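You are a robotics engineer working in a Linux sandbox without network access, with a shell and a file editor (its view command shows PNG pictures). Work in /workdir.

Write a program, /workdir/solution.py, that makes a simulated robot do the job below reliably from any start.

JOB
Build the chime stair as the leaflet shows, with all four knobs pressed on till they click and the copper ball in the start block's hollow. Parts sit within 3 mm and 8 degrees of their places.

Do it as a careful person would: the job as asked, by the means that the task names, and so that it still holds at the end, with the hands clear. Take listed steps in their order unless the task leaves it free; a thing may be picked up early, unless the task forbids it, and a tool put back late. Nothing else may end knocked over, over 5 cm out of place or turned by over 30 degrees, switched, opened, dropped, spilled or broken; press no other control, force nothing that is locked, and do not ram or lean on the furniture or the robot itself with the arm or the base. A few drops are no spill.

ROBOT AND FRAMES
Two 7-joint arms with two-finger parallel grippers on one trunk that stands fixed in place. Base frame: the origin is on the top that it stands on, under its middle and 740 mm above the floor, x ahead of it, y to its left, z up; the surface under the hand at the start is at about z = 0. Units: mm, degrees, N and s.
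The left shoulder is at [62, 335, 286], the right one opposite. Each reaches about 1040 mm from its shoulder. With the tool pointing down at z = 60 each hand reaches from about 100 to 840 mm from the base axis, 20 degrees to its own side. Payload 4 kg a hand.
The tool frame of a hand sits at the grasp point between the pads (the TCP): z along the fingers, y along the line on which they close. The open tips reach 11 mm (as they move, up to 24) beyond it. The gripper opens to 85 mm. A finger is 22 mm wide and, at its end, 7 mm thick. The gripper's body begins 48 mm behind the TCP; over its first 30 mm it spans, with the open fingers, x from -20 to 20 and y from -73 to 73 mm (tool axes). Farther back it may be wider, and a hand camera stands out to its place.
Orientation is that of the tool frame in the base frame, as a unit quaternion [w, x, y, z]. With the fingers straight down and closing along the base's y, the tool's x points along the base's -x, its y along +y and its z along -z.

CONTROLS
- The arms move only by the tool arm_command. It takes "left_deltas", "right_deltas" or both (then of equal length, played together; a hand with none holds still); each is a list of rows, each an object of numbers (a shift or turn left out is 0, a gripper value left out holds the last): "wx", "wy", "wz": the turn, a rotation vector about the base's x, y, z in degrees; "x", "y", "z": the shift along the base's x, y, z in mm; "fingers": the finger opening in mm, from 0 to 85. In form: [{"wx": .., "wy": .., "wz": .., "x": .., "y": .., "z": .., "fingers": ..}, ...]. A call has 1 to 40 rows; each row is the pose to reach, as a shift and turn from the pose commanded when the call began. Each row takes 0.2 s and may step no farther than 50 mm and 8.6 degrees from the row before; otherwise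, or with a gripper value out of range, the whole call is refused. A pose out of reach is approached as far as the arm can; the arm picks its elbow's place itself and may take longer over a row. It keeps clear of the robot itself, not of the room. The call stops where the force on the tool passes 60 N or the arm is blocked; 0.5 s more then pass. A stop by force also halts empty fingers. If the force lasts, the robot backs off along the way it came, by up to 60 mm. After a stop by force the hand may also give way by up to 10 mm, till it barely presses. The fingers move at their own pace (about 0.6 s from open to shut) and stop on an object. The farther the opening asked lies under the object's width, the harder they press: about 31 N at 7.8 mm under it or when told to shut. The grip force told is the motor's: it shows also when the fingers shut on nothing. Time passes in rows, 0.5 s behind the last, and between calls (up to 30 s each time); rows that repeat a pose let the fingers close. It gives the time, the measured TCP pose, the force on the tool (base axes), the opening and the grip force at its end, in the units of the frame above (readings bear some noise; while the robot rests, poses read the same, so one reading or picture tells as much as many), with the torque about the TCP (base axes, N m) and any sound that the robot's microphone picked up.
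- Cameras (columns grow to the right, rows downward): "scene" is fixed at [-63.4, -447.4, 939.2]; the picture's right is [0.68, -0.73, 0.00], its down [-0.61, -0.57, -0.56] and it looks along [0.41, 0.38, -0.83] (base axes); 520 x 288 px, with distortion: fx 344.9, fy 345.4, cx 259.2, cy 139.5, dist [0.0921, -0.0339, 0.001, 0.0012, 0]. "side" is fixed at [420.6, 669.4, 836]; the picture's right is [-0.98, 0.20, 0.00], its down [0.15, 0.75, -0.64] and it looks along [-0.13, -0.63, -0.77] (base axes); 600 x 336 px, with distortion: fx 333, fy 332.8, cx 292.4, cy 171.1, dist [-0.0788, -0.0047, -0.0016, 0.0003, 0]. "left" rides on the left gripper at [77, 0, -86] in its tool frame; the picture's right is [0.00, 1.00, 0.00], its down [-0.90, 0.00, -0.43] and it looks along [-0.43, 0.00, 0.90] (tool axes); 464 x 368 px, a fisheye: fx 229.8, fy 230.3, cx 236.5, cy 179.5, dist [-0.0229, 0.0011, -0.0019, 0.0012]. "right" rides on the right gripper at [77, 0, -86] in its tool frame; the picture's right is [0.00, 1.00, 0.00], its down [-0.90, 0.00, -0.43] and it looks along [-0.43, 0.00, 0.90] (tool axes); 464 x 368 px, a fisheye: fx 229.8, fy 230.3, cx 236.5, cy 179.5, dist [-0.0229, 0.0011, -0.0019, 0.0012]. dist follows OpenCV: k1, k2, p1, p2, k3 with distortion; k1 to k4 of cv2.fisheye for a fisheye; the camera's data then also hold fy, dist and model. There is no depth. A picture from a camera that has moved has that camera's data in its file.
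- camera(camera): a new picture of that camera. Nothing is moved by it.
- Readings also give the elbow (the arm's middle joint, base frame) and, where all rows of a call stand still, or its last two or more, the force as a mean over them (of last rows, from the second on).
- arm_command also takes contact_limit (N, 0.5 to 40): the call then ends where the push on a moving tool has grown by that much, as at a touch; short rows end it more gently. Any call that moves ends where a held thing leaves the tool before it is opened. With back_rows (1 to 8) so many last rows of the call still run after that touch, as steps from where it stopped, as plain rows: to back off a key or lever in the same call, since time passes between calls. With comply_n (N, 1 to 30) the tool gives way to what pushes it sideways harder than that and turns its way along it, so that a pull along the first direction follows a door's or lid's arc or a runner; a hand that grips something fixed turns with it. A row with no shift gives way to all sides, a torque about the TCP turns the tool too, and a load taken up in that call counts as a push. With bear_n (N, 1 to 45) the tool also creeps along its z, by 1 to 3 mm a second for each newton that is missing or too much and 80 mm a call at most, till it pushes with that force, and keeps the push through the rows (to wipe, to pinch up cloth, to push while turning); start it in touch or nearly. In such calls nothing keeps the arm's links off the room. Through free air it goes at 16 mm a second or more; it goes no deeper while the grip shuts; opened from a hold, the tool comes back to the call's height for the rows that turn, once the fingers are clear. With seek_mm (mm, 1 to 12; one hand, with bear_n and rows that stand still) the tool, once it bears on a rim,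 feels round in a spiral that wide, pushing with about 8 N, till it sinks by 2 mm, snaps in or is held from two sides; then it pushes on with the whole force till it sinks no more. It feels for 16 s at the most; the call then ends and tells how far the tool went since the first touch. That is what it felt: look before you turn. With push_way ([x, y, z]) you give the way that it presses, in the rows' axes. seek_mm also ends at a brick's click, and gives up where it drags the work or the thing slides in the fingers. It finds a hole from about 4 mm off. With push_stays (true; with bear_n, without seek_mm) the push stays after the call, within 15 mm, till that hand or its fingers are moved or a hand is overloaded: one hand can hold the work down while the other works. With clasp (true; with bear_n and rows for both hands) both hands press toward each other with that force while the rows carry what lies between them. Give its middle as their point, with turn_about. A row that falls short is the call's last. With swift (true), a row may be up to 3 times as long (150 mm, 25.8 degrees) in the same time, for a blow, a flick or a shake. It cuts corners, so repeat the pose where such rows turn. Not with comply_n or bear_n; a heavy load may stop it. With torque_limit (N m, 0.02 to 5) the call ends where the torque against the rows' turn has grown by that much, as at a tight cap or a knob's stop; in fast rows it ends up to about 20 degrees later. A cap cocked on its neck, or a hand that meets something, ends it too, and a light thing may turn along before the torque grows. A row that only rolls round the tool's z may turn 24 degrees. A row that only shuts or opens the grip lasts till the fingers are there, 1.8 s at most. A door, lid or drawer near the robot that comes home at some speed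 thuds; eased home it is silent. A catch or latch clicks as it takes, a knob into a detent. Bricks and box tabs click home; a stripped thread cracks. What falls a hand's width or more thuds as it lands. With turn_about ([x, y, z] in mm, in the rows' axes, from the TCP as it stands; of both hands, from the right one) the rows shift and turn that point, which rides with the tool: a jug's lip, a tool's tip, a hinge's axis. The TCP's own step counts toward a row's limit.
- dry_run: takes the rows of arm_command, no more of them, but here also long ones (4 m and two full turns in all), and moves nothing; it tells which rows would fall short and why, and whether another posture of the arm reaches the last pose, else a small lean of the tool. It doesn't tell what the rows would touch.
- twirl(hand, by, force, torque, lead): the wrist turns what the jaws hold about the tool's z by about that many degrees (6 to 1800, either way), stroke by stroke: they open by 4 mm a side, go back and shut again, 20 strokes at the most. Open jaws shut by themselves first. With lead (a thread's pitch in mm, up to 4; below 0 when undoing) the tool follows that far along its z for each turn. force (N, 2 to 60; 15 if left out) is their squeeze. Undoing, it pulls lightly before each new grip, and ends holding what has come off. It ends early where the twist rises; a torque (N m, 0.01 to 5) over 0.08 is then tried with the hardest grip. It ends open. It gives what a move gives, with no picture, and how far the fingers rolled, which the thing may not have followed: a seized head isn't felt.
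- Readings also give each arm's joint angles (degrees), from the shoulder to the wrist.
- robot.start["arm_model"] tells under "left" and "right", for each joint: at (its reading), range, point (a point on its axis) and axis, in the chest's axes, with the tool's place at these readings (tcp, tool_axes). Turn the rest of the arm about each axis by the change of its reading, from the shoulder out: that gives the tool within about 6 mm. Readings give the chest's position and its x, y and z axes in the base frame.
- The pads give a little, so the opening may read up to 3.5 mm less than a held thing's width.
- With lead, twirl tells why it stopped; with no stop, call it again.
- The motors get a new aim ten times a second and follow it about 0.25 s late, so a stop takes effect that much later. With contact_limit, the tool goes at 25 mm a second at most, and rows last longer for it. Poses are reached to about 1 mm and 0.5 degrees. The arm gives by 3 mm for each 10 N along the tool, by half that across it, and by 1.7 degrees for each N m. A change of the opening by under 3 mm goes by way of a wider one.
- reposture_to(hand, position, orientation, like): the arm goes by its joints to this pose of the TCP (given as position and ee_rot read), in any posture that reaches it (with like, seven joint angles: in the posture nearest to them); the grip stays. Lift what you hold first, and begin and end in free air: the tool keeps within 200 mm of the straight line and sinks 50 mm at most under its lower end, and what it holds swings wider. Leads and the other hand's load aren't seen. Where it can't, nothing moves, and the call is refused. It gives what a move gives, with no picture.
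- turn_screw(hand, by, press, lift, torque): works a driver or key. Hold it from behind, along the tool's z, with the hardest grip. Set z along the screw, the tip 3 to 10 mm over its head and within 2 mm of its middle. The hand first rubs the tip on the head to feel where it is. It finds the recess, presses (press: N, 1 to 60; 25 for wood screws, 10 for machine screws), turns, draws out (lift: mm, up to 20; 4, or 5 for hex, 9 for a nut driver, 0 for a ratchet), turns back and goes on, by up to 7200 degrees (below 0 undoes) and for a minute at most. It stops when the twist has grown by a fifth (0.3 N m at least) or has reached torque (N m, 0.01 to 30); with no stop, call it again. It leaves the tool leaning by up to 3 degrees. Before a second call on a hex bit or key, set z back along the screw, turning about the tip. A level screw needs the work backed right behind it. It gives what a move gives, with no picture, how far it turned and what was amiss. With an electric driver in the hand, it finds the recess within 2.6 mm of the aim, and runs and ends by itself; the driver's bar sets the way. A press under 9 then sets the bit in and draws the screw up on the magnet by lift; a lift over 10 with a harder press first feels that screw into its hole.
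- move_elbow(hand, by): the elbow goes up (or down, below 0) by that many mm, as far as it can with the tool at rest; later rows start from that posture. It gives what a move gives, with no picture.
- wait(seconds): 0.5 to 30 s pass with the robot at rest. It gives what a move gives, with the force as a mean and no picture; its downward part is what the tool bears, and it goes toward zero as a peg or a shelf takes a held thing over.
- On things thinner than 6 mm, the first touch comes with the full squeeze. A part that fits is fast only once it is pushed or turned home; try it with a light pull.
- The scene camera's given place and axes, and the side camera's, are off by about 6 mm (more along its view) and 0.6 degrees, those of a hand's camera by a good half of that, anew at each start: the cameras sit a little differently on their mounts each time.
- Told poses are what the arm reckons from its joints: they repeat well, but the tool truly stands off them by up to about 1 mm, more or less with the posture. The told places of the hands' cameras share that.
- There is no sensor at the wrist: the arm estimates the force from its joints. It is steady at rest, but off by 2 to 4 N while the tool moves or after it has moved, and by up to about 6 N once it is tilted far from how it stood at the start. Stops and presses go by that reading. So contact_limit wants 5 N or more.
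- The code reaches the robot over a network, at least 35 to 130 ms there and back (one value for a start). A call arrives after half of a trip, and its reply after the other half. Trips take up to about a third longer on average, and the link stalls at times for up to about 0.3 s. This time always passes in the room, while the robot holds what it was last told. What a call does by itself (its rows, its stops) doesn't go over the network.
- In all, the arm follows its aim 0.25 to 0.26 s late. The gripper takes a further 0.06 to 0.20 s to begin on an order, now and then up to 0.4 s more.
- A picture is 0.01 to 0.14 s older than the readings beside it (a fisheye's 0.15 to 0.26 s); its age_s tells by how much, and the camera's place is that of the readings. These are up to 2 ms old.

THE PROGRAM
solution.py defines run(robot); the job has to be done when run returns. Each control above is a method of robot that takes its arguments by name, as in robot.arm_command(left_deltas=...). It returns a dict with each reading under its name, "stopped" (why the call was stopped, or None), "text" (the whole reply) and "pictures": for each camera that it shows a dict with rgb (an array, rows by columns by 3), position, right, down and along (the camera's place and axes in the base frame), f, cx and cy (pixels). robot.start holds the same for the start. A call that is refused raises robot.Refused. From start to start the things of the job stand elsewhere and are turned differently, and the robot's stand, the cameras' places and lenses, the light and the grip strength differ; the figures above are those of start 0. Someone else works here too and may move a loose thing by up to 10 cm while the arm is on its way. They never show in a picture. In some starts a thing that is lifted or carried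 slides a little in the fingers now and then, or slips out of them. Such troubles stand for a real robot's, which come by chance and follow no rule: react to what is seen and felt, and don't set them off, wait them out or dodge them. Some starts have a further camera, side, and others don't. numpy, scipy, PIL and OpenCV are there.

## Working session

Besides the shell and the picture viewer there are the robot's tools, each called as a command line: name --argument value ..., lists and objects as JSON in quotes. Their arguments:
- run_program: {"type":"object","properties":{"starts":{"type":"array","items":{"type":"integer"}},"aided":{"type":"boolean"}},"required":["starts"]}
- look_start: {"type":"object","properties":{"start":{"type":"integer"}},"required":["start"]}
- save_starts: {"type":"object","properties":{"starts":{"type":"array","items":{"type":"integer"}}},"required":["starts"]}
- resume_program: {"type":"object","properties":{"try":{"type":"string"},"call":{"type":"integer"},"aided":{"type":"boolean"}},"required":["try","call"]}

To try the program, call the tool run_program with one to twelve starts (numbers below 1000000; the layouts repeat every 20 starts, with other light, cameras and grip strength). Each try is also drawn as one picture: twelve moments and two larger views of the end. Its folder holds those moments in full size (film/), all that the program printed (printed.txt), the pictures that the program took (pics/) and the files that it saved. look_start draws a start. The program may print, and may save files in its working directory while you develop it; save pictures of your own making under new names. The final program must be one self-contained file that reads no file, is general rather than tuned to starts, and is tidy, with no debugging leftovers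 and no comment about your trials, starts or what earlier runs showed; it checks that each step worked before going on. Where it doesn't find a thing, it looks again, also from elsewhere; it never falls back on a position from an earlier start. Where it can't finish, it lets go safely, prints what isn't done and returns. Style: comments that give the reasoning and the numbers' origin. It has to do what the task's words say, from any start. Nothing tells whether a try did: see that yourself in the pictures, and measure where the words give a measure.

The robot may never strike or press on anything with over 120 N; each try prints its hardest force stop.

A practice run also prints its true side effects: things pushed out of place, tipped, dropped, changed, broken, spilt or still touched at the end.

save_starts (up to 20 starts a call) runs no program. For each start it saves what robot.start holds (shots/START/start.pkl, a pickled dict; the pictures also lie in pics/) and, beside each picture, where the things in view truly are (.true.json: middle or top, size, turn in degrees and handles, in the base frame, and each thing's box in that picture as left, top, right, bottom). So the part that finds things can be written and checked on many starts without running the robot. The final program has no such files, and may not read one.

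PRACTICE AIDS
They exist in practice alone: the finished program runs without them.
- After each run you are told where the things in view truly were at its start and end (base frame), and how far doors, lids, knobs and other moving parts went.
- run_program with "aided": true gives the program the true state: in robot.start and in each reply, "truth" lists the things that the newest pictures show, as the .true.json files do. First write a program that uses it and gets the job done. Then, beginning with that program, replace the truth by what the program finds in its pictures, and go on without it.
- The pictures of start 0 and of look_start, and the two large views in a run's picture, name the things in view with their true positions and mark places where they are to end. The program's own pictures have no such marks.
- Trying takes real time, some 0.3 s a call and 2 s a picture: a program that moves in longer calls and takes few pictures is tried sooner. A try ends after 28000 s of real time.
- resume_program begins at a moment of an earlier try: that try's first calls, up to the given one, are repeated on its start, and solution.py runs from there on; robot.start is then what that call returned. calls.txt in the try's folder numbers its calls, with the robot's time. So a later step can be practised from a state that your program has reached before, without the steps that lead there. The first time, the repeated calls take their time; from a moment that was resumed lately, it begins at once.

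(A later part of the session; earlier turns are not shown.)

```bash
cd /workdir; cat src/c_vision.py src/d_arm.py
```

```text
# ---------------------------------------------------------------- vision

CAMERA = pose(77, 0, -86, wy=-25.5) @ pose(wz=90)       # a hand camera, in its tool's frame


class Guess:
    """A pose to be fitted, and how far it may be off along and about the axes of `pivot`,
    a frame that rides with it."""

    def __init__(self, T, spread, pivot=np.eye(4)):
        self.pivot = pivot
        self.frame = self.prior = T @ pivot
        self.spread = np.array(spread, float)

    @property
    def T(self):
        return self.frame @ inv(self.pivot)

    def strayed(self):
        return numbers(inv(self.prior) @ self.frame)


class View:
    """A picture of a hand's fisheye camera."""

    def __init__(self, picture, tcp, mount, gap):
        self.focal = np.array([picture['f'], picture['fy']])
        self.middle = np.array([picture['cx'], picture['cy']])
        self.distortion = np.array(picture['dist'], float)
        # The camera's axes are told more finely than the tool's; the place is the tool's.
        axes = np.array([picture['right'], picture['down'], picture['along']]).T
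        self.tool = placed(tcp, Rotation.from_matrix(axes @ CAMERA[:3, :3].T))
        self.mount = mount                  # how the camera truly sits, against its told place
        self.error = Guess(np.eye(4), [0.4] * 3 + [0.08] * 3)       # the arm's own error here
        rgb = np.asarray(picture['rgb'], np.float32)
        self.light = rgb * rgb / 255        # blurred edges are even-sided only in linear light
        self.log = np.log(rgb + 8)          # steps in this don't depend on lamp or colour cast
        self.free = self.free_area(gap)

    @property
    def T(self):
        return self.tool @ CAMERA @ self.error.T @ self.mount.T

    @property
    def eye(self):
        return self.T[:3, 3]

    def project(self, points):
        q = apply(inv(self.T), points)
        r = np.hypot(q[..., 0], q[..., 1]) + 1e-9
        angle = np.arctan2(r, q[..., 2])
        bent = angle * np.polyval(np.r_[self.distortion[::-1], 1], angle * angle)
        return q[..., :2] * (bent / r)[..., None] * self.focal + self.middle

    def free_area(self, gap):
        """The pixels inside the lens's circle that don't show the hand itself."""
        free = np.zeros(self.log.shape[:2], np.uint8)
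        cv2.circle(free, tuple(int(v) for v in self.middle), int(1.05 * self.focal[0]), 1, -1)
        free[:3] = free[-3:] = free[:, :3] = free[:, -3:] = 0
        corners = np.array(list(itertools.product((-1, 0, 1), repeat=3)))
        for T, half in hand_shape(round(gap)).solids[:9]:
            pixels = self.project(apply(self.tool @ T, corners * half))
            cv2.fillConvexPoly(free, cv2.convexHull(pixels.round().astype(np.int32)), 0)
        return cv2.erode(free, np.ones((7, 7), np.uint8))

    def sample(self, image, pixels, mode=cv2.INTER_LINEAR):
        return cv2.remap(image, pixels.astype(np.float32), None, mode)

    def shows(self, points):
        pixels = self.project(np.reshape(points, (-1, 1, 3)))
        return self.sample(self.free, pixels, cv2.INTER_NEAREST)[:, 0] > 0

    def hue_miss(self, shape, T):
        """How far the hue of a shape's middle is from what it should be. Where a channel is
        burnt out, the hue is false; so the dimmer half of the points is asked."""
        points = apply(T, shape.skin * [0.6, 0.8, 1])
        points = points[self.shows(points)]
        if len(points) < len(shape.skin) / 4:
            return math.nan
        rgb = np.sqrt(self.sample(self.light, self.project(points[:, None]))[:, 0])
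        dim = np.median(rgb[rgb.max(1) <= np.median(rgb.max(1))], axis=0)
        return abs(wrap(cv2.cvtColor(dim[None, None], cv2.COLOR_RGB2HSV)[0, 0, 0] - shape.hue))

    def shade(self, points, T, others):
        """How dark some points of a level face show, if the face is at T; None unless all of it
        is in view, and at 20 degrees or more. The even slope of the hand's shadow is taken out."""
        plane, points = points + Z, apply(T, points)
        if (unit(self.eye - points[0]) @ T[:3, 2] < 0.34 or not self.shows(points).all()
                or others.hide(points, self.eye, -0.5).any()):
            return None
        light = self.sample(self.log, self.project(points[:, None]))[:, 0].mean(1)
        return plane @ np.linalg.lstsq(plane, light, rcond=None)[0] - light

    def table_corner(self):
        """The table is bluer than the walls, by 4 to 10 percent. Ahead and to the right, find
        where that ends. None if the picture doesn't show it."""
        xs, ys = np.arange(150.0, 900, 5), np.arange(-200.0, -900, -5)
        pixels = self.project(np.dstack([*np.meshgrid(xs, ys), np.zeros((len(ys), len(xs)))]))
        blue = self.sample(self.log @ np.float32([-1, 0.5, 0.5]), pixels)
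        free = self.sample(self.free, pixels, cv2.INTER_NEAREST) > 0

        def foot(ticks, lines, masks):
            # The upper quartile of a line is the table's, even if a tray lies across most of it.
            profile = [np.percentile(line[mask], 75) if mask.sum() > 8 else math.nan
                       for line, mask in zip(lines, masks)]
            fall = np.nan_to_num(np.convolve(profile, [-1] * 6 + [1] * 6, 'valid') / 6)
            steps = np.flatnonzero(fall > 0.02)         # the last one is the wall's
            return ticks[steps[-1] + 2] if len(steps) else None

        y = foot(ys, blue[:, xs < 650], free[:, xs < 650])
        if y is None:
            return None
        rows = (ys > y + 20) & (ys < y + 250)
        x = foot(xs[xs > 600], blue[rows][:, xs > 600].T, free[rows][:, xs > 600].T)
        return None if x is None else pose(x, y)

    def find_edges(self, shape, T, others, reach):
        """Look across each visible edge of a shape, within `reach` pixels, for the step in its
        tint. Gives the points, the edges' normals in the picture, the offsets in pixels, and
        weights from 0 (no step) to 1 (a step of about a fifth of the brightness)."""
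        edges = shape.facing(apply(inv(T), self.eye), T[2, :3])
        points = apply(T, edges[:, :3])
        face, out = edges[:, 3:6] @ T[:3, :3].T, edges[:, 6:9] @ T[:3, :3].T
        pixels = self.project(points)
        along = self.project(points + unit(np.cross(face, out))) - pixels
        seen = self.shows(points) & (norm(along, axis=1) > 0.2)
        seen[seen] = ~others.hide(points[seen], self.eye, np.array([1.2, 1.2, -1.0]))
        if not shape.convex:
            seen[seen] = ~Solids([(shape, T)]).hide(points[seen], self.eye, -0.5)
        if not seen.any():
            return np.zeros((0, 3)), np.zeros((0, 2)), np.zeros(0), np.zeros(0)
        edges, points, pixels, along = edges[seen], points[seen], pixels[seen], unit(along[seen])
        normal = along[:, ::-1] * [-1, 1]
        normal *= np.sign(((self.project(points + out[seen]) - pixels) * normal).sum(1))[:, None]

        at = np.arange(-reach - 2, reach + 2.01, 0.5)
        across = pixels[:, None] + at[:, None] * normal[:, None]
        # On the shiny ball, the highlight would outweigh the outline in linear light.
        shiny = isinstance(shape, Sphere)
        image = self.log if shiny else self.light
        colour = sum(self.sample(image, across + k * along[:, None]) for k in (-1.2, 0, 1.2))
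        value = (colour * edges[:, None, 9:12]).sum(2)
        fall = value[:, :-4] + value[:, 1:-3] - value[:, 3:-1] - value[:, 4:]
        at = at[2:-2]
        peak = (fall[:, 1:-1] >= fall[:, :-2]) & (fall[:, 1:-1] > fall[:, 2:])
        liking = np.where(peak, fall[:, 1:-1] * np.exp(-(at[1:-1] / reach) ** 2), 0)
        rows, best = np.arange(len(points)), liking.argmax(1) + 1
        before, top, after = (fall[rows, best + k] for k in (-1, 0, 1))
        offset = at[best] + 0.25 * (before - after) / np.minimum(before - 2 * top + after, -1e-6)
        contrast = top / (3 if shiny else colour[rows, best + 2].mean(1) + 10)
        weight = np.clip(contrast / 0.25 - 0.15, 0, 1) * (liking.max(1) > 0)
        return points, normal, np.where(weight > 0, offset, 0), weight

    def sweep(self, shape, centre, radius, z, yaws=None, keep=4):
        """Slide and turn a shape's level edges over the plane at height z, within a square
        round `centre`. Gives the poses that match best."""
        edges = shape.turned_to(Z, Z)
        edges = edges[(edges[:, 5] > 0.05) & (edges[:, 8] < 0.3) | (edges[:, 8] < -0.95)]
        edges = edges[::1 + len(edges) // 260]
        size = norm(edges[:, :2], axis=1).max()
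        cell = float(np.clip(size / 20, 1.5, 4))
        cells, rim = 2 * int(radius / cell) + 1, int(size / cell) + 2
        ticks = (np.arange(cells + 2 * rim) - rim - cells // 2) * cell
        gx, gy = np.meshgrid(centre[0] + ticks, centre[1] + ticks)
        # An edge at the foot of a side shows on the camera's side, like a crease at its top.
        foot = edges[:, 8] < -0.95
        normals = np.where(foot[:, None], edges[:, 3:5], edges[:, 6:8])
        kinds = np.where(foot, CREASE, edges[:, 12])
        slopes, answers = {}, {}

        def answer(level, tint, kind, sector):
            """Real part: the step in this direction. Imaginary part: whether it is in view."""
            if (level, tint) not in slopes:
                pixels = self.project(np.dstack([gx, gy, np.full_like(gx, z + level)]))
                image = self.sample(self.log @ np.float32(tint), pixels)
                slopes[level, tint] = (np.gradient(cv2.GaussianBlur(image, (0, 0), 0.8)),
                                       self.sample(self.free, pixels, cv2.INTER_NEAREST) > 0)
            if (level, tint, kind, sector) not in answers:
                (dy, dx), free = slopes[level, tint]
                nx, ny, _ = spoke(sector * 22.5)
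                free = free & (kind * (nx * (self.eye[0] - gx) + ny * (self.eye[1] - gy)) >= 0)
                step = np.tanh(-(nx * dx + ny * dy) / 0.08)
                answers[level, tint, kind, sector] = (free * (step + 1j)).astype(np.complex64)
            return answers[level, tint, kind, sector]

        if yaws is None:
            yaws = np.arange(0, max(shape.period, 1), min(10, 80 * cell / size))
        keys = [(4 * round(e[2] / 4), tuple(e[9:12]), kind) for e, kind in zip(edges, kinds)]
        best, best_yaw = np.full((cells, cells), -1.0), np.zeros((cells, cells))
        for yaw in yaws:
            places = (apply(pose(wz=yaw), edges[:, :3]) / cell).round().astype(int) + rim
            sectors = np.round((np.degrees(np.arctan2(*normals.T[::-1])) + yaw) / 22.5) % 16
            total = np.zeros((cells, cells), np.complex64)
            for (i, j, _), key, sector in zip(places, keys, sectors):
                total += answer(*key, sector)[j:j + cells, i:i + cells]
            score = total.real / (total.imag + 0.2 * len(edges))
            best_yaw[score > best] = yaw
            best = np.maximum(best, score)
        found = []
        for _ in range(keep):
            j, i = np.unravel_index(best.argmax(), best.shape)
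            if best[j, i] > 0.15:
                found.append(pose(gx[0, i + rim], gy[j + rim, 0], z, wz=best_yaw[j, i]))
            cv2.circle(best, (int(i), int(j)), int(min(size + 3, 20) / cell), -1, -1)
        return found


def fit(views, things, others=(), reaches=(5, 3, 2, 1.5), calibrate=False):
    """Move the guesses in `things`, a list of (shape, Guess), until their edges lie on those
    in the views: robust Gauss-Newton, with a search that narrows from round to round.
    `others` are (shape, pose) pairs that may stand in the way. With `calibrate`, the camera's
    mount and the arm's error in each view are fitted too.
    Gives for each thing the share of its visible edge points that were met; a thing of which
    little is in view gets a low share."""
    guesses = [guess for _, guess in things]
    if calibrate:
        guesses += [view.error for view in views] + list({view.mount for view in views})
    column = {guess: 6 * k for k, guess in enumerate(guesses)}
    # Blur and shadows make a thing look a little fatter or leaner than it is, which must not be
    # taken for its distance. So each gets one more unknown: that growth, of 0.3 pixels or so.
    growth = np.zeros(len(things))
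    stiffness = np.concatenate([*(guess.spread for guess in guesses), growth + 0.3]) ** -2.0
    for reach in reaches:
        slopes, offsets, weights, owners = [], [], [], []
        for k, (shape, guess) in enumerate(things):
            rest = Solids([*others, *((s, g.T) for s, g in things if g is not guess)])
            for view in views:
                points, normal, offset, weight = view.find_edges(shape, guess.T, rest, reach)
                pixels = view.project(points)
                pull = np.stack([((view.project(points + 0.1 * axis) - pixels) * normal).sum(1)
                                 for axis in (X, Y, Z)], 1) / 0.1
                slope = np.zeros((len(points), len(stiffness)))
                slope[:, k - len(things)] = 1
                for link, T, sign in ((guess, guess.frame, 1), (view.error, view.T, -1),
                                      (view.mount, view.T, -1)):
                    if link in column:
                        lever = np.radians(np.cross(points - T[:3, 3], pull))
                        slope[:, column[link]:column[link] + 6] = sign * np.hstack(
                            [pull @ T[:3, :3], lever @ T[:3, :3]])
                slopes.append(slope)
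                offsets.append(offset)
                weights.append(weight)
                owners.append(np.full(len(points), k))
        J, offset, weight, owner = map(np.concatenate, (slopes, offsets, weights, owners))
        strayed = np.concatenate([*(guess.strayed() for guess in guesses), growth])
        step, miss = np.zeros(len(stiffness)), offset * 0
        for _ in range(8):
            # Neighbouring points share their errors, so each counts as good to 0.7 pixels only.
            trust = weight / (1 + (miss / max(0.4, reach / 5)) ** 2) / 0.7 ** 2
            step = np.linalg.solve(J.T @ (J * trust[:, None]) + np.diag(stiffness),
                                   J.T @ (trust * offset) - stiffness * strayed)
            miss = offset - J @ step
        for guess in guesses:
            guess.frame = guess.frame @ pose(*step[column[guess]:column[guess] + 6])
    met = np.minimum(2 * weight, 1) * (np.abs(miss) < 0.8)
    return [met[owner == k].sum() / ((owner == k).sum() + np.clip(len(shape.edges) / 20, 8, 15))
            for k, (shape, _) in enumerate(things)]


# ---------------------------------------------------------------- arms

class Trouble(Exception):
    """A step didn't go as planned."""


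class Hopeless(Exception):
    """Trying again wouldn't help."""


# From the robot's arm model: the links from shoulder to elbow, to wrist, to TCP.
UPPER_ARM, FOREARM, HAND = 421.0, 314.5, 310.0

OPEN_BY = 13            # the fingers pass a part this much wider than it is,
TIGHT = 6               # or only this much, where there is no room for that
SQUEEZE = 8             # asking for this much less than the width gives the full 31 N


def downward(x, y, z, facing):
    """The tool pointing down, with its camera on the side that `facing` tells."""
    return pose(x, y, z, wz=facing) @ pose(wx=180)


def way_up(T):
    """The direction in which a hand comes and goes: as upright as can be along its pads."""
    return unit(Z - T[2, 1] * T[:3, 1])


def backed(T, distance):
    return pose(*distance * way_up(T)) @ T


class Arm:
    def __init__(self, robot, side):
        self.robot, self.side = robot, side
        self.sign = 1 if side == 'left' else -1
        self.shoulder = np.array([60.0, 330 * self.sign, 286])
        self.mount = Guess(np.eye(4), [4] * 3 + [0.5] * 3)
        self.load = None                    # the part in its fingers
        self.parked = True
        self.read(robot.start)

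    def read(self, reply):
        w, x, y, z = reply[self.side + '_ee_rot']
        self.T = placed(reply[self.side + '_position'], Rotation.from_quat([x, y, z, w]))
        self.gap = reply[self.side + '_finger_gap']
        self.clicked = bool(re.search('heard:.*(snap|click)', reply['text']))
        self.force = np.array(reply[self.side + '_contact_force'])  #DBG
        log(self, reply)  #DBG
        if self.load and not self.holds(self.load.grip):
            self.load.last_seen, self.load.strayed = self.T @ self.load.held, True
            self.load = None
            self.fingers(self.gap + OPEN_BY)    # else the robot stops the next move for the loss
            raise Trouble('it slipped out of the fingers')
        return reply.get('stopped')

    def call(self, control, **arguments):
        """Use one of the robot's controls. Tells why it stopped early, if it did."""
        try:
            return self.read(getattr(self.robot, control)(**arguments))
        except self.robot.Refused as refusal:
            raise Trouble(f'the robot refused a move ({refusal})') from None

    def holds(self, grip, slack=2.5):
        """The pads give, so the opening reads up to 3.5 mm under the width."""
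        return -4.5 < self.gap - grip.width < slack

    def posture(self, T):
        """The joint angles for a pose with the elbow straight up, where it is clear of the
        walls and the work; None if that needs a joint within a few degrees of its end."""
        wrist = T[:3, 3] - HAND * T[:3, 2] - self.shoulder
        cosine = (wrist @ wrist - UPPER_ARM ** 2 - FOREARM ** 2) / (2 * UPPER_ARM * FOREARM)
        if not -0.8 < cosine < 0.93:
            return None
        elbow = math.acos(cosine)
        lift = (math.atan2(math.hypot(*wrist[:2]), wrist[2])
                - math.atan2(FOREARM * math.sin(elbow), UPPER_ARM + FOREARM * cosine))
        swing, lift, elbow = np.degrees([math.atan2(wrist[1], wrist[0]), lift, elbow])
        R = (pose(wz=swing) @ pose(wy=lift + elbow))[:3, :3].T @ T[:3, :3]
        twist, bend, roll = np.degrees([math.atan2(R[1, 2], R[0, 2]), math.acos(R[2, 2]),
                                        math.atan2(R[2, 1], -R[2, 0])])
        s = self.sign
        joints = np.array([-s * swing, lift, 0, elbow, s * twist, bend, wrap(s * roll + 180)])
        if abs(swing) > 130 or abs(twist) > 110 or not 12 < bend < 112 or abs(joints[6]) > 166:
            return None
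        return joints

    def links(self, joints):
        """The poses of upper arm, forearm and tool: the inverse of posture()."""
        swing, lift, _, elbow, twist, bend, roll = joints
        s = self.sign
        upper = pose(*self.shoulder, wz=-s * swing) @ pose(wy=lift)
        fore = upper @ pose(z=UPPER_ARM, wy=elbow)
        wrist = fore @ pose(z=FOREARM, wz=s * twist) @ pose(wy=bend)
        return upper, fore, wrist @ pose(z=HAND, wz=s * roll - 180)

    def body(self, T, hand):
        """The arm with its tool at T, as (shape, pose) pairs."""
        joints = self.posture(T)
        links = [] if joints is None else self.links(joints)
        return [(hand, T), *zip(map(link_shape, (UPPER_ARM, FOREARM)), links)]

    def room(self, T, gap, solids, enough):
        """The hand's clearance at T and on the way down to it, up to `enough`."""
        if self.posture(T) is None or self.posture(raised(T, 120)) is None:
            return -math.inf
        skin = apply(T, hand_shape(round(gap)).skin)
        for height in (1.5, 20, 50):        # the tips may come close to what is under them
            if enough > 0:
                enough = solids.clearance(skin + height * way_up(T), enough)
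        return enough

    def room_to_grip(self, T, grip, solids):
        """The same for the open hand and for the nearly shut one, which must catch nothing else."""
        room = self.room(T, grip.gap, solids, 3.0)
        skin = apply(backed(T, 1.5), hand_shape(round(grip.width + 3)).skin)
        return solids.clearance(skin, room) if room > 0 else room

    def command(self, rows, fingers=None, **options):
        keys = ('x', 'y', 'z', 'wx', 'wy', 'wz')
        grip = {} if fingers is None else {'fingers': float(fingers)}
        options[self.side + '_deltas'] = [dict(zip(keys, map(float, row)), **grip) for row in rows]
        note('cmd', len(rows), np.round(rows[-1], 2), fingers, {k: v for k, v in options.items() if 'deltas' not in k})  #DBG
        return self.call('arm_command', **options)

    def glide(self, shift, turn=(0, 0, 0), step=25.0, **options):
        """A straight move in rows of at most `step` mm, and one more to settle."""
        count = min(39, max(1, math.ceil(norm(shift) / step), math.ceil(norm(turn) / 8)))
        rows = [np.r_[shift, turn] * min(k / count, 1) for k in range(1, count + 2)]
        return self.command(rows, **options)

    def move(self, goal, **options):
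        """Rows count from the pose that was last asked for. If something had held the tool off
        that, it takes a second move, and a careful one, to get there."""
        for _ in range(2):
            turn = Rotation.from_matrix(goal[:3, :3] @ self.T[:3, :3].T).as_rotvec(degrees=True)
            stopped = self.glide(goal[:3, 3] - self.T[:3, 3], turn, **options)
            if stopped or norm(goal[:3, 3] - self.T[:3, 3]) < 6:
                return stopped
            options['contact_limit'] = 10
        raise Trouble('the arm fell short')

    def descend(self, goal, step=5):
        """Go down to where nothing should be, ready to stop at a touch."""
        stopped = self.move(goal, step=step, contact_limit=10)
        if stopped and norm(goal[:3, 3] - self.T[:3, 3]) > 2.5:
            raise Trouble('something is in the way')
        return stopped

    def trim(self, position, point=(0, 0, 0), within=0.3):
        """Friction in the joints leaves the tool half a mm off or more. Nudge it until `point`,
        which rides with it, is at `position`."""
        for _ in range(4):
            miss = position - apply(self.T, point)
            if norm(miss[:2]) < within and abs(miss[2]) < 0.8:
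                return
            self.glide(0.7 * miss)

    def swing(self, goal):
        """Go by the joints. Unlike long rows, this doesn't let the elbow wander off."""
        x, y, z, w = Rotation.from_matrix(goal[:3, :3]).as_quat().tolist()
        note('swing', numbers(goal)[:3].round(), round(heading(goal)), self.posture(goal).round())  #DBG
        stopped = self.call('reposture_to', hand=self.side, position=goal[:3, 3].tolist(),
                            orientation=[w, x, y, z], like=self.posture(goal).tolist())
        if stopped:
            raise Trouble(stopped)

    def fingers(self, gap):
        self.command(np.zeros((2, 6)), fingers=np.clip(gap, 0, 85))

    def let_go(self, away):
        """Open the fingers by less than they took to pass the part, and draw them clear."""
        self.load = None
        self.fingers(self.gap + OPEN_BY - 3)
        self.glide(55 * away, step=12)

    def look(self):
        """The arm creeps on for a moment after a move, and a picture is a quarter second old."""
        self.call('wait', seconds=0.5)
        picture = self.robot.camera(camera=self.side)['pictures'][self.side]
        view = View(picture, self.T[:3, 3], self.mount, self.gap)
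        keep(view, self, picture)  #DBG
        self.T = view.tool
        return view
```

```bash
cd /workdir; cat src/e_parts.py src/f_scene.py
```

```text
# ---------------------------------------------------------------- parts

# A way to hold a part: the tool's pose in the part's frame, the part's width between the pads,
# their opening as they pass it, and what it costs against the best way. A deep grip is the safest, as a part may slide in the
# fingers; where it leaves them no room at the seat, the part is let go `short` above that.
# `tag` is the same for grips that differ only by a turn that leaves the part looking the same.
Grip = collections.namedtuple('Grip', 'T width gap short cost tag')

LEANS = (0, -15, 15, -25, 25, -35, 35, -45, 45)     # about the line on which the fingers close


def bite(lean, depth, aside):
    """How far from the pads' ends they meet a point, if it is `aside` of their middle and their
    lowest corner is `depth` under it. They are 22 wide."""
    lean = math.radians(lean)
    return (depth - 11 * abs(math.sin(lean)) + aside * math.sin(lean)) / math.cos(lean)


def make_grip(tag, point, facing, lean, width, depth, aside=0.0, short=0.0, cost=0.0):
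    back = bite(lean, depth, aside) - tip_reach(width)
    T = downward(*point, facing) @ pose(wy=lean) @ pose(aside, 0, back)
    return Grip(T, width, width + OPEN_BY, short, cost + abs(lean) / 8, tag)


def patch(radius):
    """Points 1 mm apart on a disc."""
    points = np.mgrid[-9:10, -9:10, 0:1].reshape(3, -1).T
    return points[norm(points, axis=1) < radius]


HOLE_SPOTS = patch(5.3)
HOLE = 1.1 * (norm(HOLE_SPOTS, axis=1) < 3)     # 6 wide, and a third as bright as the face round it


class Part:
    """`lead` is how far a part slides home after it first meets its seat."""

    waits_at = None         # the height of its fixture; None for what lies about
    rise = 24               # the last look before the grip is taken from this much higher
    leans = LEANS[:3]       # with which it may be built in
    crown = None            # where closed fingers press it home, if it is let go short of that
    waist = 0.0             # the height of the middle about which a round part may be turned

    # For when it has fallen:
    ups = (Z,)              # those of its directions that can point up as it lies on the table
    looks = None            # how many of these, from the first on, look unlike each other
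    sections = ()           # where the pads can meet it: point, line of closing, width, depths
    steady = True           # it stays upright on the bare table
    asides = (0,)           # how far off their middle they may do so
    flips = [np.eye(4)]     # the turns that leave most or all of its edges as they were
    faces = ()              # the poses of the faces that bear a mark
    spots = mark = None     # points on such a face, and how dark they are

    def __init__(self, name, shape, lead, goal=None):
        self.name, self.shape, self.lead, self.goal = name, shape, lead, goal
        self.rests = [shape.lying(up) for up in self.ups]
        self.T = None                       # where it lies loose, if that is known
        self.sure = False                   # it was seen there clearly, or from two sides
        self.seat = None                    # its pose on the base, once it is built in
        self.grip = None                    # while it is held: how,
        self.taken = self.held = None       # and its pose in the tool's frame, at first and now
        self.last_seen = pose(350)
        self.strayed = False                # it has fallen, and may lie anyhow
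        self.views = []                     # if so, the pictures of it as it lies
        self.takes = []                     # (arm, grip, its pose) of each time it was taken

    def target(self):
        """Its place, in the base's frame."""
        return self.goal

    def grips(self, facings, lean):
        """The grips for taking it upright and building it in."""
        raise NotImplementedError

    def spare_grips(self, T):
        """The grips for moving it or turning it over, as it lies at T. One that is far from its
        middle lets it swing, and one that closes aslant brings the hand close to the table."""
        grips, body, up = [], Solids([(self.shape, np.eye(4))]), T[2, :3]
        for k, (point, line, width, depths) in enumerate(self.sections):
            if abs(up @ line) > 0.75:
                continue
            top = unit(up - (up @ line) * line)
            frame = placed(point, Rotation.from_matrix(np.array([np.cross(line, top), line, top]).T))
            cost = 4 * abs(up @ line) + (norm(point - self.shape.middle) / 50) ** 2
            for facing, lean, depth, aside in itertools.product((0, 180), LEANS, depths, self.asides):
                if (held := bite(lean, depth, aside)) > 1:
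                    grip = make_grip((k, facing, lean, aside), (0, 0, 0), facing, lean, width, depth,
                                     aside, cost=cost + abs(aside) / 8 + 6 / (1 + held))
                    grip = grip._replace(T=frame @ grip.T)
                    if body.clearance(apply(grip.T, hand_shape(grip.gap).skin), 3) >= 3:
                        grips.append(grip)
        return grips

    def evidence(self, T, solids):
        """What speaks for a pose besides its edges. It was last seen like that: a long part rolls
        over easily, but hardly goes end over end. Its mark shows: from afar that keeps a quarter
        of its strength, and a blank face gives under a tenth."""
        total = -turned(T, self.last_seen) / 4500
        if (long := self.shape.long) is not None:
            total += 0.05 * (T[:3, :3] @ long) @ (self.last_seen[:3, :3] @ long)
        for view, face in itertools.product(self.views[-3:], self.faces * (self.mark is not None)):
            shades = [view.shade(self.spots + shift, T @ face, solids) for shift in patch(1.5)]
            if all(shade is not None for shade in shades):
                mark = self.mark - self.mark.mean()
                strength = (np.array(shades) @ mark).max() / (mark @ mark)
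                total += (strength - 0.15) * (200 / norm(view.eye - (T @ face)[:3, 3])) ** 2
        return total

    def grudge(self, arm, grip):
        """What a grip costs for being like those that went wrong where the part now lies."""
        return sum((arm is other) + 4 * (norm(grip.T[:3, 3] - bad.T[:3, 3]) < 3
                                         and abs(grip.T[:3, 1] @ bad.T[:3, 1]) > 0.9)
                   for other, bad, T in self.takes if apart(T, self.T) < 5 and turned(T, self.T) < 8)


class Stringer(Part):
    waits_at, rise = TRAY_FLOOR, 48
    ups = (Z, Y, -Y)
    sections = [(((k - 2.5) * 27.1, 0, step_top(k) / 2 + 6), Z, step_top(k) + 12, (4.5,))
                for k in (5, 4, 2)]         # from its underside to the tip of a pin
    sections += [((x, 0, z), Y, 12, (16, 8)) for x, z in ((-13.5, 34), (-54, 46), (40, 18))]

    def __init__(self, groove):
        super().__init__('stringer', stringer_shape(), BASE_TOP - SEAT, groove)

    def grips(self, facings, lean):
        """Over its centre of mass; the camera sees more of it from the low end."""
        return [make_grip((facing, lean), (-13.5, 0, 34), facing, lean, 12, 16, cost=facing / 180)
                for facing in (0, 180)]


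class Bar(Part):
    waits_at, crown = RAILS, (0, 0, 5)
    ups, looks = (Z, X, -X, -Z), 2
    flips = turns_about((0, 0, 2.5), 180 * X, 180 * Y, 180 * Z)
    faces, spots = [pose(z=5)], patch(8.3)          # its letter is learned when it is taken

    def __init__(self, colour, stringers):
        self.step, self.stringers = list(BAR_COLOURS).index(colour), stringers
        super().__init__(colour + ' bar', bar_shape(self.step, *BAR_COLOURS[colour]), 12 - WASHER)
        end = BAR_LENGTHS[self.step] / 2 - 3
        self.sections = [((0, y, 2.5), *across) for y in np.linspace(-end, end, 9)
                         for across in ((X, 22, (8, 4, 1.3)), (Z, 5, (9, 3)))]

    def target(self):
        pin = ((self.step - 2.5) * 27.1, 0, step_top(self.step) + WASHER)
        right, left = sorted((apply(s.seat, pin) for s in self.stringers), key=lambda p: p[1])
        return pose(*(left + right) / 2, wz=bearing(left - right) - 90)

    def grips(self, facings, lean):
        """One finger comes down over the next lower bar, which is 3 mm under this one."""
        return [make_grip((facing, lean, under), (0, 0, 2.5), facing, lean, 22, 2.5 + under,
                          short=max(0, under - 1.2), cost=(7 - under) / 2)
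                for facing in (90, -90) for under in (7, 1, -1.2)]


class EndPiece(Part):
    """The start block or the end box. Each has two posts for the fences."""

    def __init__(self, name, shape, x, length, height, post):
        on_posts = (-POST - 3, 0, -length / 2 - abs(post[0]))      # and on the far edge of its top
        self.ups = (Z, X, -X, Y, -Y, unit(on_posts * np.array([np.sign(-post[0]), 1, 1])))
        super().__init__(name, shape, BASE_TOP - SEAT, pose(x, 0, SEAT))
        self.length, self.height, self.post = length, height, post
        self.depth = min(height - 9, 24)
        self.rise = self.depth + 14
        self.flips = turns_about((0, 0, height / 2), 180 * X, 180 * Y, 180 * Z, 90 * Z, -90 * Z)
        self.sections = [((0, 0, z), *across, (18, 12, 4)) for z in np.arange(14, height - 5, 22)
                         for across in ((X, length), (Y, 50))]

    def collar(self, side):
        """The foot of one of its posts, in the base's frame."""
        return apply(self.seat, (self.post[0], 16 * side, self.post[1]))

    def grips(self, facings, lean):
        """The camera sees it best from outside the stair. In place there is no room for a finger
        between it and the bars, so a grip along its length (tag None) serves only to move it."""
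        point, depth = (0, 0, self.height - self.depth / 2), self.depth / 2
        outward = bearing(self.goal[:3, 3])
        across = [make_grip((turn, lean), point, outward + turn, lean, 50, depth, cost=turn / 180)
                  for turn in (0, 180)]
        return across + [make_grip(None, point, facing, lean, self.length, depth)
                         for facing in (90, 270)]


class Fence(Part):
    waits_at, rise, crown = 10.0, 30, (0, 0, 40)
    ups, steady = (RAIL[:3, 2], Y, -Y), False
    sections = [(apply(RAIL, x * X), (RAIL @ pose(wx=roll))[:3, 1], 8, (5.5,))
                for x in (-73, -50, -25, 0, 25, 50, 73) for roll in range(0, 180, 30)]
    sections += [(eye + 7 * Z, line, 14, (5.5, 3)) for eye in EYES for line in (Y, Z)]
    flips = [RAIL @ pose(wy=turn) @ pose(wx=roll) @ inv(RAIL)
             for turn in (0, 180) for roll in range(0, 360, 90)]
    faces, spots, mark = EYE_FACES, HOLE_SPOTS, HOLE

    def __init__(self, side, block, box):
        super().__init__('fence', fence_shape(), POST)
        self.side, self.block, self.box = side, block, box

    def target(self):
        high, low = self.block.collar(self.side), self.box.collar(self.side)
        return pose(*((high + low) / 2)[:2], low[2], wz=bearing(low - high))

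    def grips(self, facings, lean):
        """Over the middle of a bar, so that the tips clear the next higher one, and off the
        rail's middle towards the camera, so that this sees an eye from above."""
        return [make_grip((facing, lean, depth), apply(RAIL, x * X), facing, lean, 8, depth - 0.4,
                          short=max(0, depth - 5), cost=(14 - depth) / 2)
                for x, facing in ((14, 0), (-14, 180)) for depth in (14, 9.5, 4.5)
                if bite(lean, depth, 0) > 4]


class Round(Part):
    """A part that can be taken from any side. `shoulder` is how far above its waist the pads
    still find its full width."""

    def grips(self, facings, lean):
        """Off-centre and shallow grips are for when it lies against something, or the hand has
        to lean. Less than 2.5 mm on the pads would be within the errors of arm and camera."""
        grips = []
        for depth, aside in itertools.product(self.depths, (0, -4, 4, -5.5, 5.5, -7, 7)):
            margin = bite(lean, depth, aside) + self.shoulder
            cost = abs(aside) / 4 + 5 * (1 - margin / (self.depths[0] + self.shoulder))
            tag = (depth, aside, lean if self.shoulder else 0)
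            grips += [make_grip(tag, self.waist * Z, facing, lean, self.width, depth, aside,
                                self.short(depth), cost) for facing in facings if margin > 2.5]
        return grips

    def short(self, depth):
        return 0


class Ball(Round):
    width, waist, shoulder, depths = 12.7, 6.35, 0, (5.0, 3.2)
    leans = LEANS[:1]

    def __init__(self, block):
        super().__init__('ball', Sphere(self.waist, COPPER), HOLLOW)
        self.block = block

    def target(self):
        return self.block.seat @ pose(-12, 0, self.block.height - HOLLOW)

    def short(self, depth):
        """The tips stop 1 mm over the block."""
        return depth - self.waist + HOLLOW + 1


class Knob(Round):
    width, waist, shoulder, depths = 15, 9.0, 4, (7.5, 4.5, 1.0)
    ups, looks = (Z, *map(spoke, range(0, 360, 30)), -Z), 2
    sections = [((0, 0, 6.5), spoke(angle), 15, (6, 5)) for angle in range(0, 180, 30)]
    sections += [((0, 0, 6.5), Z, 13, (6,))]
    asides = (0, -4, 4, -7, 7)
    flips = turns_about((0, 0, 6.5), 180 * Y)
    faces, spots, mark = [pose(wx=180)], HOLE_SPOTS, HOLE

    def __init__(self, piece, side):
        super().__init__('knob', knob_shape(), POST - EYE_HEIGHT)
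        self.piece, self.side = piece, side

    def target(self):
        return pose(*self.piece.collar(self.side) + EYE_HEIGHT * Z)


# ---------------------------------------------------------------- the table and what is on it

SEEN = 0.5              # a thing counts as seen if this share of its edge points is met
SURE = 0.72             # shadows and the leaflet's drawings may meet up to this share by chance

# How far off a guess may be: for a first find, for a thing on a known floor, and for the base.
# Height and tilt are left as free as the arm's own errors need.
ROUGH = (10, 10, 4, 0.5, 0.5, 4)
STANDING = (4, 4, 0.5, 0.15, 0.15, 4)
WORK = (2, 2, 0.8, 0.15, 0.15, 0.7)
ANYHOW = (10, 10, 10, 6, 6, 6)
IN_HAND = (3, 3, 3, 2, 2, 2)


class Scene:
    """What is known of the things on the table."""

    def __init__(self):
        stringers = [Stringer(groove) for groove in GROOVES]
        # From the low end upward, so that the fingers always have a free step beside them.
        bars = [Bar(colour, stringers) for colour in reversed(BAR_COLOURS)]
        block = EndPiece('start block', block_shape(), -106, 44, 78, (8, 84.7))
        box = EndPiece('end box', box_shape(), 106, 42, 25, (-8, 27.7))
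        self.ball = Ball(block)
        self.parts = [*stringers, *bars, block, box, self.ball,         # the leaflet's order
                      *(Fence(side, block, box) for side in (-1, 1)),
                      *(Knob(piece, side) for piece in (block, box) for side in (-1, 1))]
        self.base = self.corner = None
        self.fixtures = [(mounts_shape(), np.eye(4))]
        self.trays = []
        self.ruled_out = []                 # (kind of part, pose) of what only looked like one

    def stair(self, without=None):
        """The base with the parts that are built in, as one shape."""
        shape = base_shape()
        for part in self.parts:
            if part.seat is not None and part is not without:
                shape.add(part.shape, part.seat)
        return shape

    def around(self, without=None):
        """Everything known but the stair, as (shape, pose) pairs."""
        loose = [(p.shape, p.T) for p in self.parts if p.T is not None and p is not without]
        return self.fixtures + self.trays + loose

    def everything(self, without=None):
        stair = [] if self.base is None else [(self.stair(without), self.base)]
        return self.around(without) + stair

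    def floor(self, T):
        """The height of the surface under a pose."""
        floors = [(tray.solids[0][1], at, TRAY_FLOOR) for tray, at in self.trays]
        for half, at, z in floors:
            if (np.abs(apply(inv(at), T[:3, 3])[:2]) < half[:2]).all():
                return z
        return 0.0

    def facings(self):
        """Directions to try for the hand: all round, and exactly along the base and the trays."""
        along = [heading(T) for T in [self.base] + [at for _, at in self.trays]]
        return [*range(0, 360, 20), *(yaw + turn for yaw in along for turn in range(0, 360, 90))]

    def free_places(self, part, rest):
        """The poses in which a part can lie like `rest` on the table or in a tray, 28 mm clear
        of all else. The places are 50 mm apart or more, and the handiest comes first."""
        relief, skin = Relief(self.everything(part), 28), apply(rest, part.shape.skin)
        size, (x_end, y_end) = norm(skin[:, :2], axis=1).max() + 70, self.corner[:2, 3]
        spots = [pose(x, y) for x in np.arange(150 + size, x_end - size, 20)
                 for y in np.arange(y_end + size, self.base[1, 3] + 450, 20)]
        spots.sort(key=lambda T: apart(T, part.last_seen) + 2 * apart(T, self.base))
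        skins = {yaw: apply(pose(wz=yaw), skin[::1 + len(skin) // 200]) for yaw in range(0, 360, 30)}
        places = []
        for spot in spots:
            if all(apart(spot, T) > 50 for T in places[::-1]):
                z = self.floor(spot)
                places += [raised(spot, z) @ pose(wz=yaw) @ rest for yaw, points in skins.items()
                           if relief.under(points + spot[:3, 3]).max() < z + 0.5]
        return places

    def refit(self, shape, T, views, others, spread=STANDING, thorough=False):
        """Fit a shape from T; gives (share, pose). To be thorough, try also what a sweep might
        mistake for it: its quarter turns and, if it is long, shifts along its length."""
        def trial(start):
            guess = Guess(start, spread, inv(start) @ pose(*apply(start, shape.middle)))
            share, = fit(views, [(shape, guess)], others, reaches=(6, 4, 2.5, 1.5))
            if shape.hue is not None:       # red, orange and yellow lie only 25 degrees apart
                miss = np.nanmin([180, *(view.hue_miss(shape, guess.T) for view in views)])
                share *= math.exp(-(miss / (22 if shape.hue < 90 else 60)) ** 4)
            return share, guess.T

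        turns = range(90, shape.period * thorough, 90)
        best = max([trial(T), *(trial(T @ pose(wz=turn)) for turn in turns)], key=by_first)
        if thorough and shape.long is not None and SEEN - 0.15 < best[0]:
            shifts = [best[1] @ pose(*far * shape.long) for far in (-28, -19, -10, 10, 19, 28)]
            best = max([best, *map(trial, shifts)], key=by_first)
        return best

    def find(self, shape, views, z, others, spread=STANDING, centre=None, radius=300, **options):
        """Where the views show a shape, best first, as (share, pose). z None: on the floor."""
        found, tried = [], []
        for view in views:
            middle = view.tool[:2, 3] if centre is None else centre
            for T in view.sweep(shape, middle, radius, 2 if z is None else z, **options):
                if all(apart(T, other) > 3 for other in tried):
                    tried.append(T)
                    start = levelled(T, self.floor(T) if z is None else z)
                    found.append(self.refit(shape, start, views, others, spread, 'yaws' not in options))
        found.sort(key=lambda entry: -entry[0])
        distinct = []
        for share, T in found:
            if share > SEEN and all(apart(T, other) > 12 for _, other in distinct):
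                distinct.append((share, T))
        note('find', [(round(s, 2), numbers(T)[:3].round(1).tolist(), round(heading(T), 1)) for s, T in distinct[:6]], 'next', [round(s, 2) for s, _ in found if s <= SEEN][:1])  #DBG
        return distinct

    def spot(self, part, views, **where):
        """Look in these views for a part, and for those of its twins that aren't known yet.
        A long shape matches in many places along one part, so more places are tried for it."""
        twins = [p for p in self.parts if p.name == part.name and p.T is None and p.seat is None]
        twins.sort(key=lambda p: p is not part)
        keep = 3 + len(twins) * (1 if part.shape.long is None else 4)
        note('spot', part.name)  #DBG
        for z in dict.fromkeys([part.waits_at, None]):
            for share, T in self.find(part.shape, views, z, self.everything(), keep=keep, **where):
                if twins and self.has_room(twins[0], T) and not self.is_ruled_out(part, T):
                    twin = twins.pop(0)
                    flipped = part.shape.period == 180 and T[:2, 0] @ twin.last_seen[:2, 0] < 0
                    twin.T, twin.sure = T @ pose(wz=180 * flipped), share > SURE
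                    if isinstance(part, Fence) and z:
                        self.fixtures.append((fence_stand_shape(), T))
            if part.T is not None:
                return True
        return False

    def has_room(self, part, T):
        """A part can't reach into other things by more than the errors of measuring. This is
        also what tells a knob from the foot of a fence's peg, which looks just like one."""
        solids, skin = Solids(self.everything(part)), apply(T, part.shape.skin)
        core = solids.clearance(skin.mean(0)[None], 5)
        return solids.clearance(skin, 0) > -3 and core > (4.5 if isinstance(part, Round) else 1)

    def sight(self, part, view, thorough=False):
        """Measure a part anew: somebody may have moved it. A part that was surely there stays
        as it is, if the view of it is blocked."""
        before, others = part.T, self.everything(part)
        if part.strayed:
            part.views.append(view)
            T = self.locate(part, before)
            share = T is not None  #DBG
        else:
            share, T = self.refit(part.shape, before, [view], others, STANDING, thorough)
            T = T if share > SEEN and self.has_room(part, T) else None
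        note('sight', part.name, round(float(share), 2), *([] if T is None else [numbers(inv(before) @ T), numbers(T)]))  #DBG
        shown(view, [(part.shape, before if T is None else T)], others)  #DBG
        if T is None and part.sure and Solids(others).screen(part.shape, before, view.eye):
            return
        if T is None:
            self.forget(part)
            if not part.strayed:
                self.spot(part, [view], centre=before[:2, 3], radius=130)
            raise Trouble('it is not where it was')
        part.T, part.last_seen, part.sure = T, before, True
        if apart(T, before) > 8 or turned(T, before) > 8:
            raise Trouble('it lies otherwise than it seemed')
        if isinstance(part, Bar) and not part.strayed:
            mark = view.shade(part.spots, T @ part.faces[0], Solids(others))
            part.mark = part.mark if mark is None else mark

    def forget(self, part):
        self.ruled_out.append((part.name, part.T))
        part.T, part.last_seen = None, part.T

    def glimpses(self, part, view, centre, radius):
        """Where one view seems to show a part that may lie anyhow, and on anything. Gives the
        likeliest first, as (share, pose, the pose if it lay flat on the floor there)."""
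        others, found = self.everything(part), []
        rests = [(rest, z) for rest in part.rests[:part.looks] for z in (4, 45, 85)]
        for rest, z in rests + [(np.eye(4), part.waits_at)] * bool(part.waits_at):
            shape = Shape(period=360 if tilt(rest) else part.shape.period)
            shape.add(part.shape, rest)
            for T in view.sweep(shape, centre, radius, z, keep=3):
                flat = levelled(T, z if z == part.waits_at else self.floor(T)) @ rest
                if not self.is_ruled_out(part, flat):
                    found.append((*self.refit(part.shape, T @ rest, [view], others, ANYHOW), flat))
        seat = self.base @ part.target() if part.takes else None        # it may have fallen home
        if seat is not None and norm(seat[:2, 3] - centre[:2]) < radius:
            found.append((*self.refit(part.shape, seat, [view], others), seat))
        return sorted(found, key=lambda entry: -entry[0])

    def locate(self, part, hint):
        """Measure a fallen part near `hint` in the last three pictures of it; None if they don't
        show it. It has to rest on something, and lies flat unless there is a prop under it. If
        there is, one picture leaves its distance in doubt, so that is tried in steps."""
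        shape, views, others = part.shape, part.views[-3:], self.everything(part)
        solids, relief = Solids(others), Relief(others, 4)

        def trial(start, spread, bonus=0.0):
            share, T = self.refit(shape, start, views, others, spread)
            skin = apply(T, shape.skin)
            if spread is ANYHOW and relief.under(skin).max() < self.floor(T) + 1:
                bonus -= 0.12
            gap = solids.clearance(skin, 10)
            if part.takes and apart(T, self.base @ part.target()) < 4:  # the solids have no hollows
                gap = max(gap, 0)
            return share + bonus - max(0, abs(gap) - 2.5) / 20, T, spread

        glimpses = self.glimpses(part, views[-1], apply(hint, shape.middle), 45)
        trials = [trial(hint, STANDING, 0.03)]
        trials += [trial(turn @ flat, STANDING, 0.05) for _, _, flat in glimpses[:12]
                   for turn in turns_about(apply(flat, shape.middle), 180 * Z)]
        for T in [hint] + [T for _, T, _ in glimpses[:4]] if len(views) > 1 else []:
            sight = unit(apply(T, shape.middle) - views[-1].eye)
            trials += [trial(pose(*far * sight) @ T, ANYHOW) for far in range(-36, 37, 18)]
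        if isinstance(part, Knob):          # it is too small for a sweep to tell how it lies
            T = max(trials, key=by_first)[1]
            spot = pose(*apply(T, shape.middle)[:2], self.floor(T))
            trials += [trial(spot @ pose(wz=yaw) @ rest, STANDING, 0.05)
                       for rest in part.rests[:part.looks] for yaw in range(0, 180, 30)]
        share, T, spread = max(trials, key=by_first)
        note('locate', part.name, round(share, 2), apply(T, shape.middle), round(tilt(T)), spread)  #DBG
        if share < SEEN:
            return None
        trials = [trial(T @ flip, spread) for flip in part.flips]
        note('flips', [(round(s, 2), round(part.evidence(T, solids), 2), round(tilt(T))) for s, T, _ in trials])  #DBG
        T = max(trials, key=lambda entry: entry[0] + part.evidence(entry[1], solids))[1]
        if not shape.period and T[:3, 2] @ hint[:3, 2] > 0.85:      # its spin doesn't show
            T = T @ pose(wz=heading(inv(T) @ hint))
        return T

    def is_ruled_out(self, part, T):
        return any(name == part.name and apart(T, at) < 10 for name, at in self.ruled_out)
```

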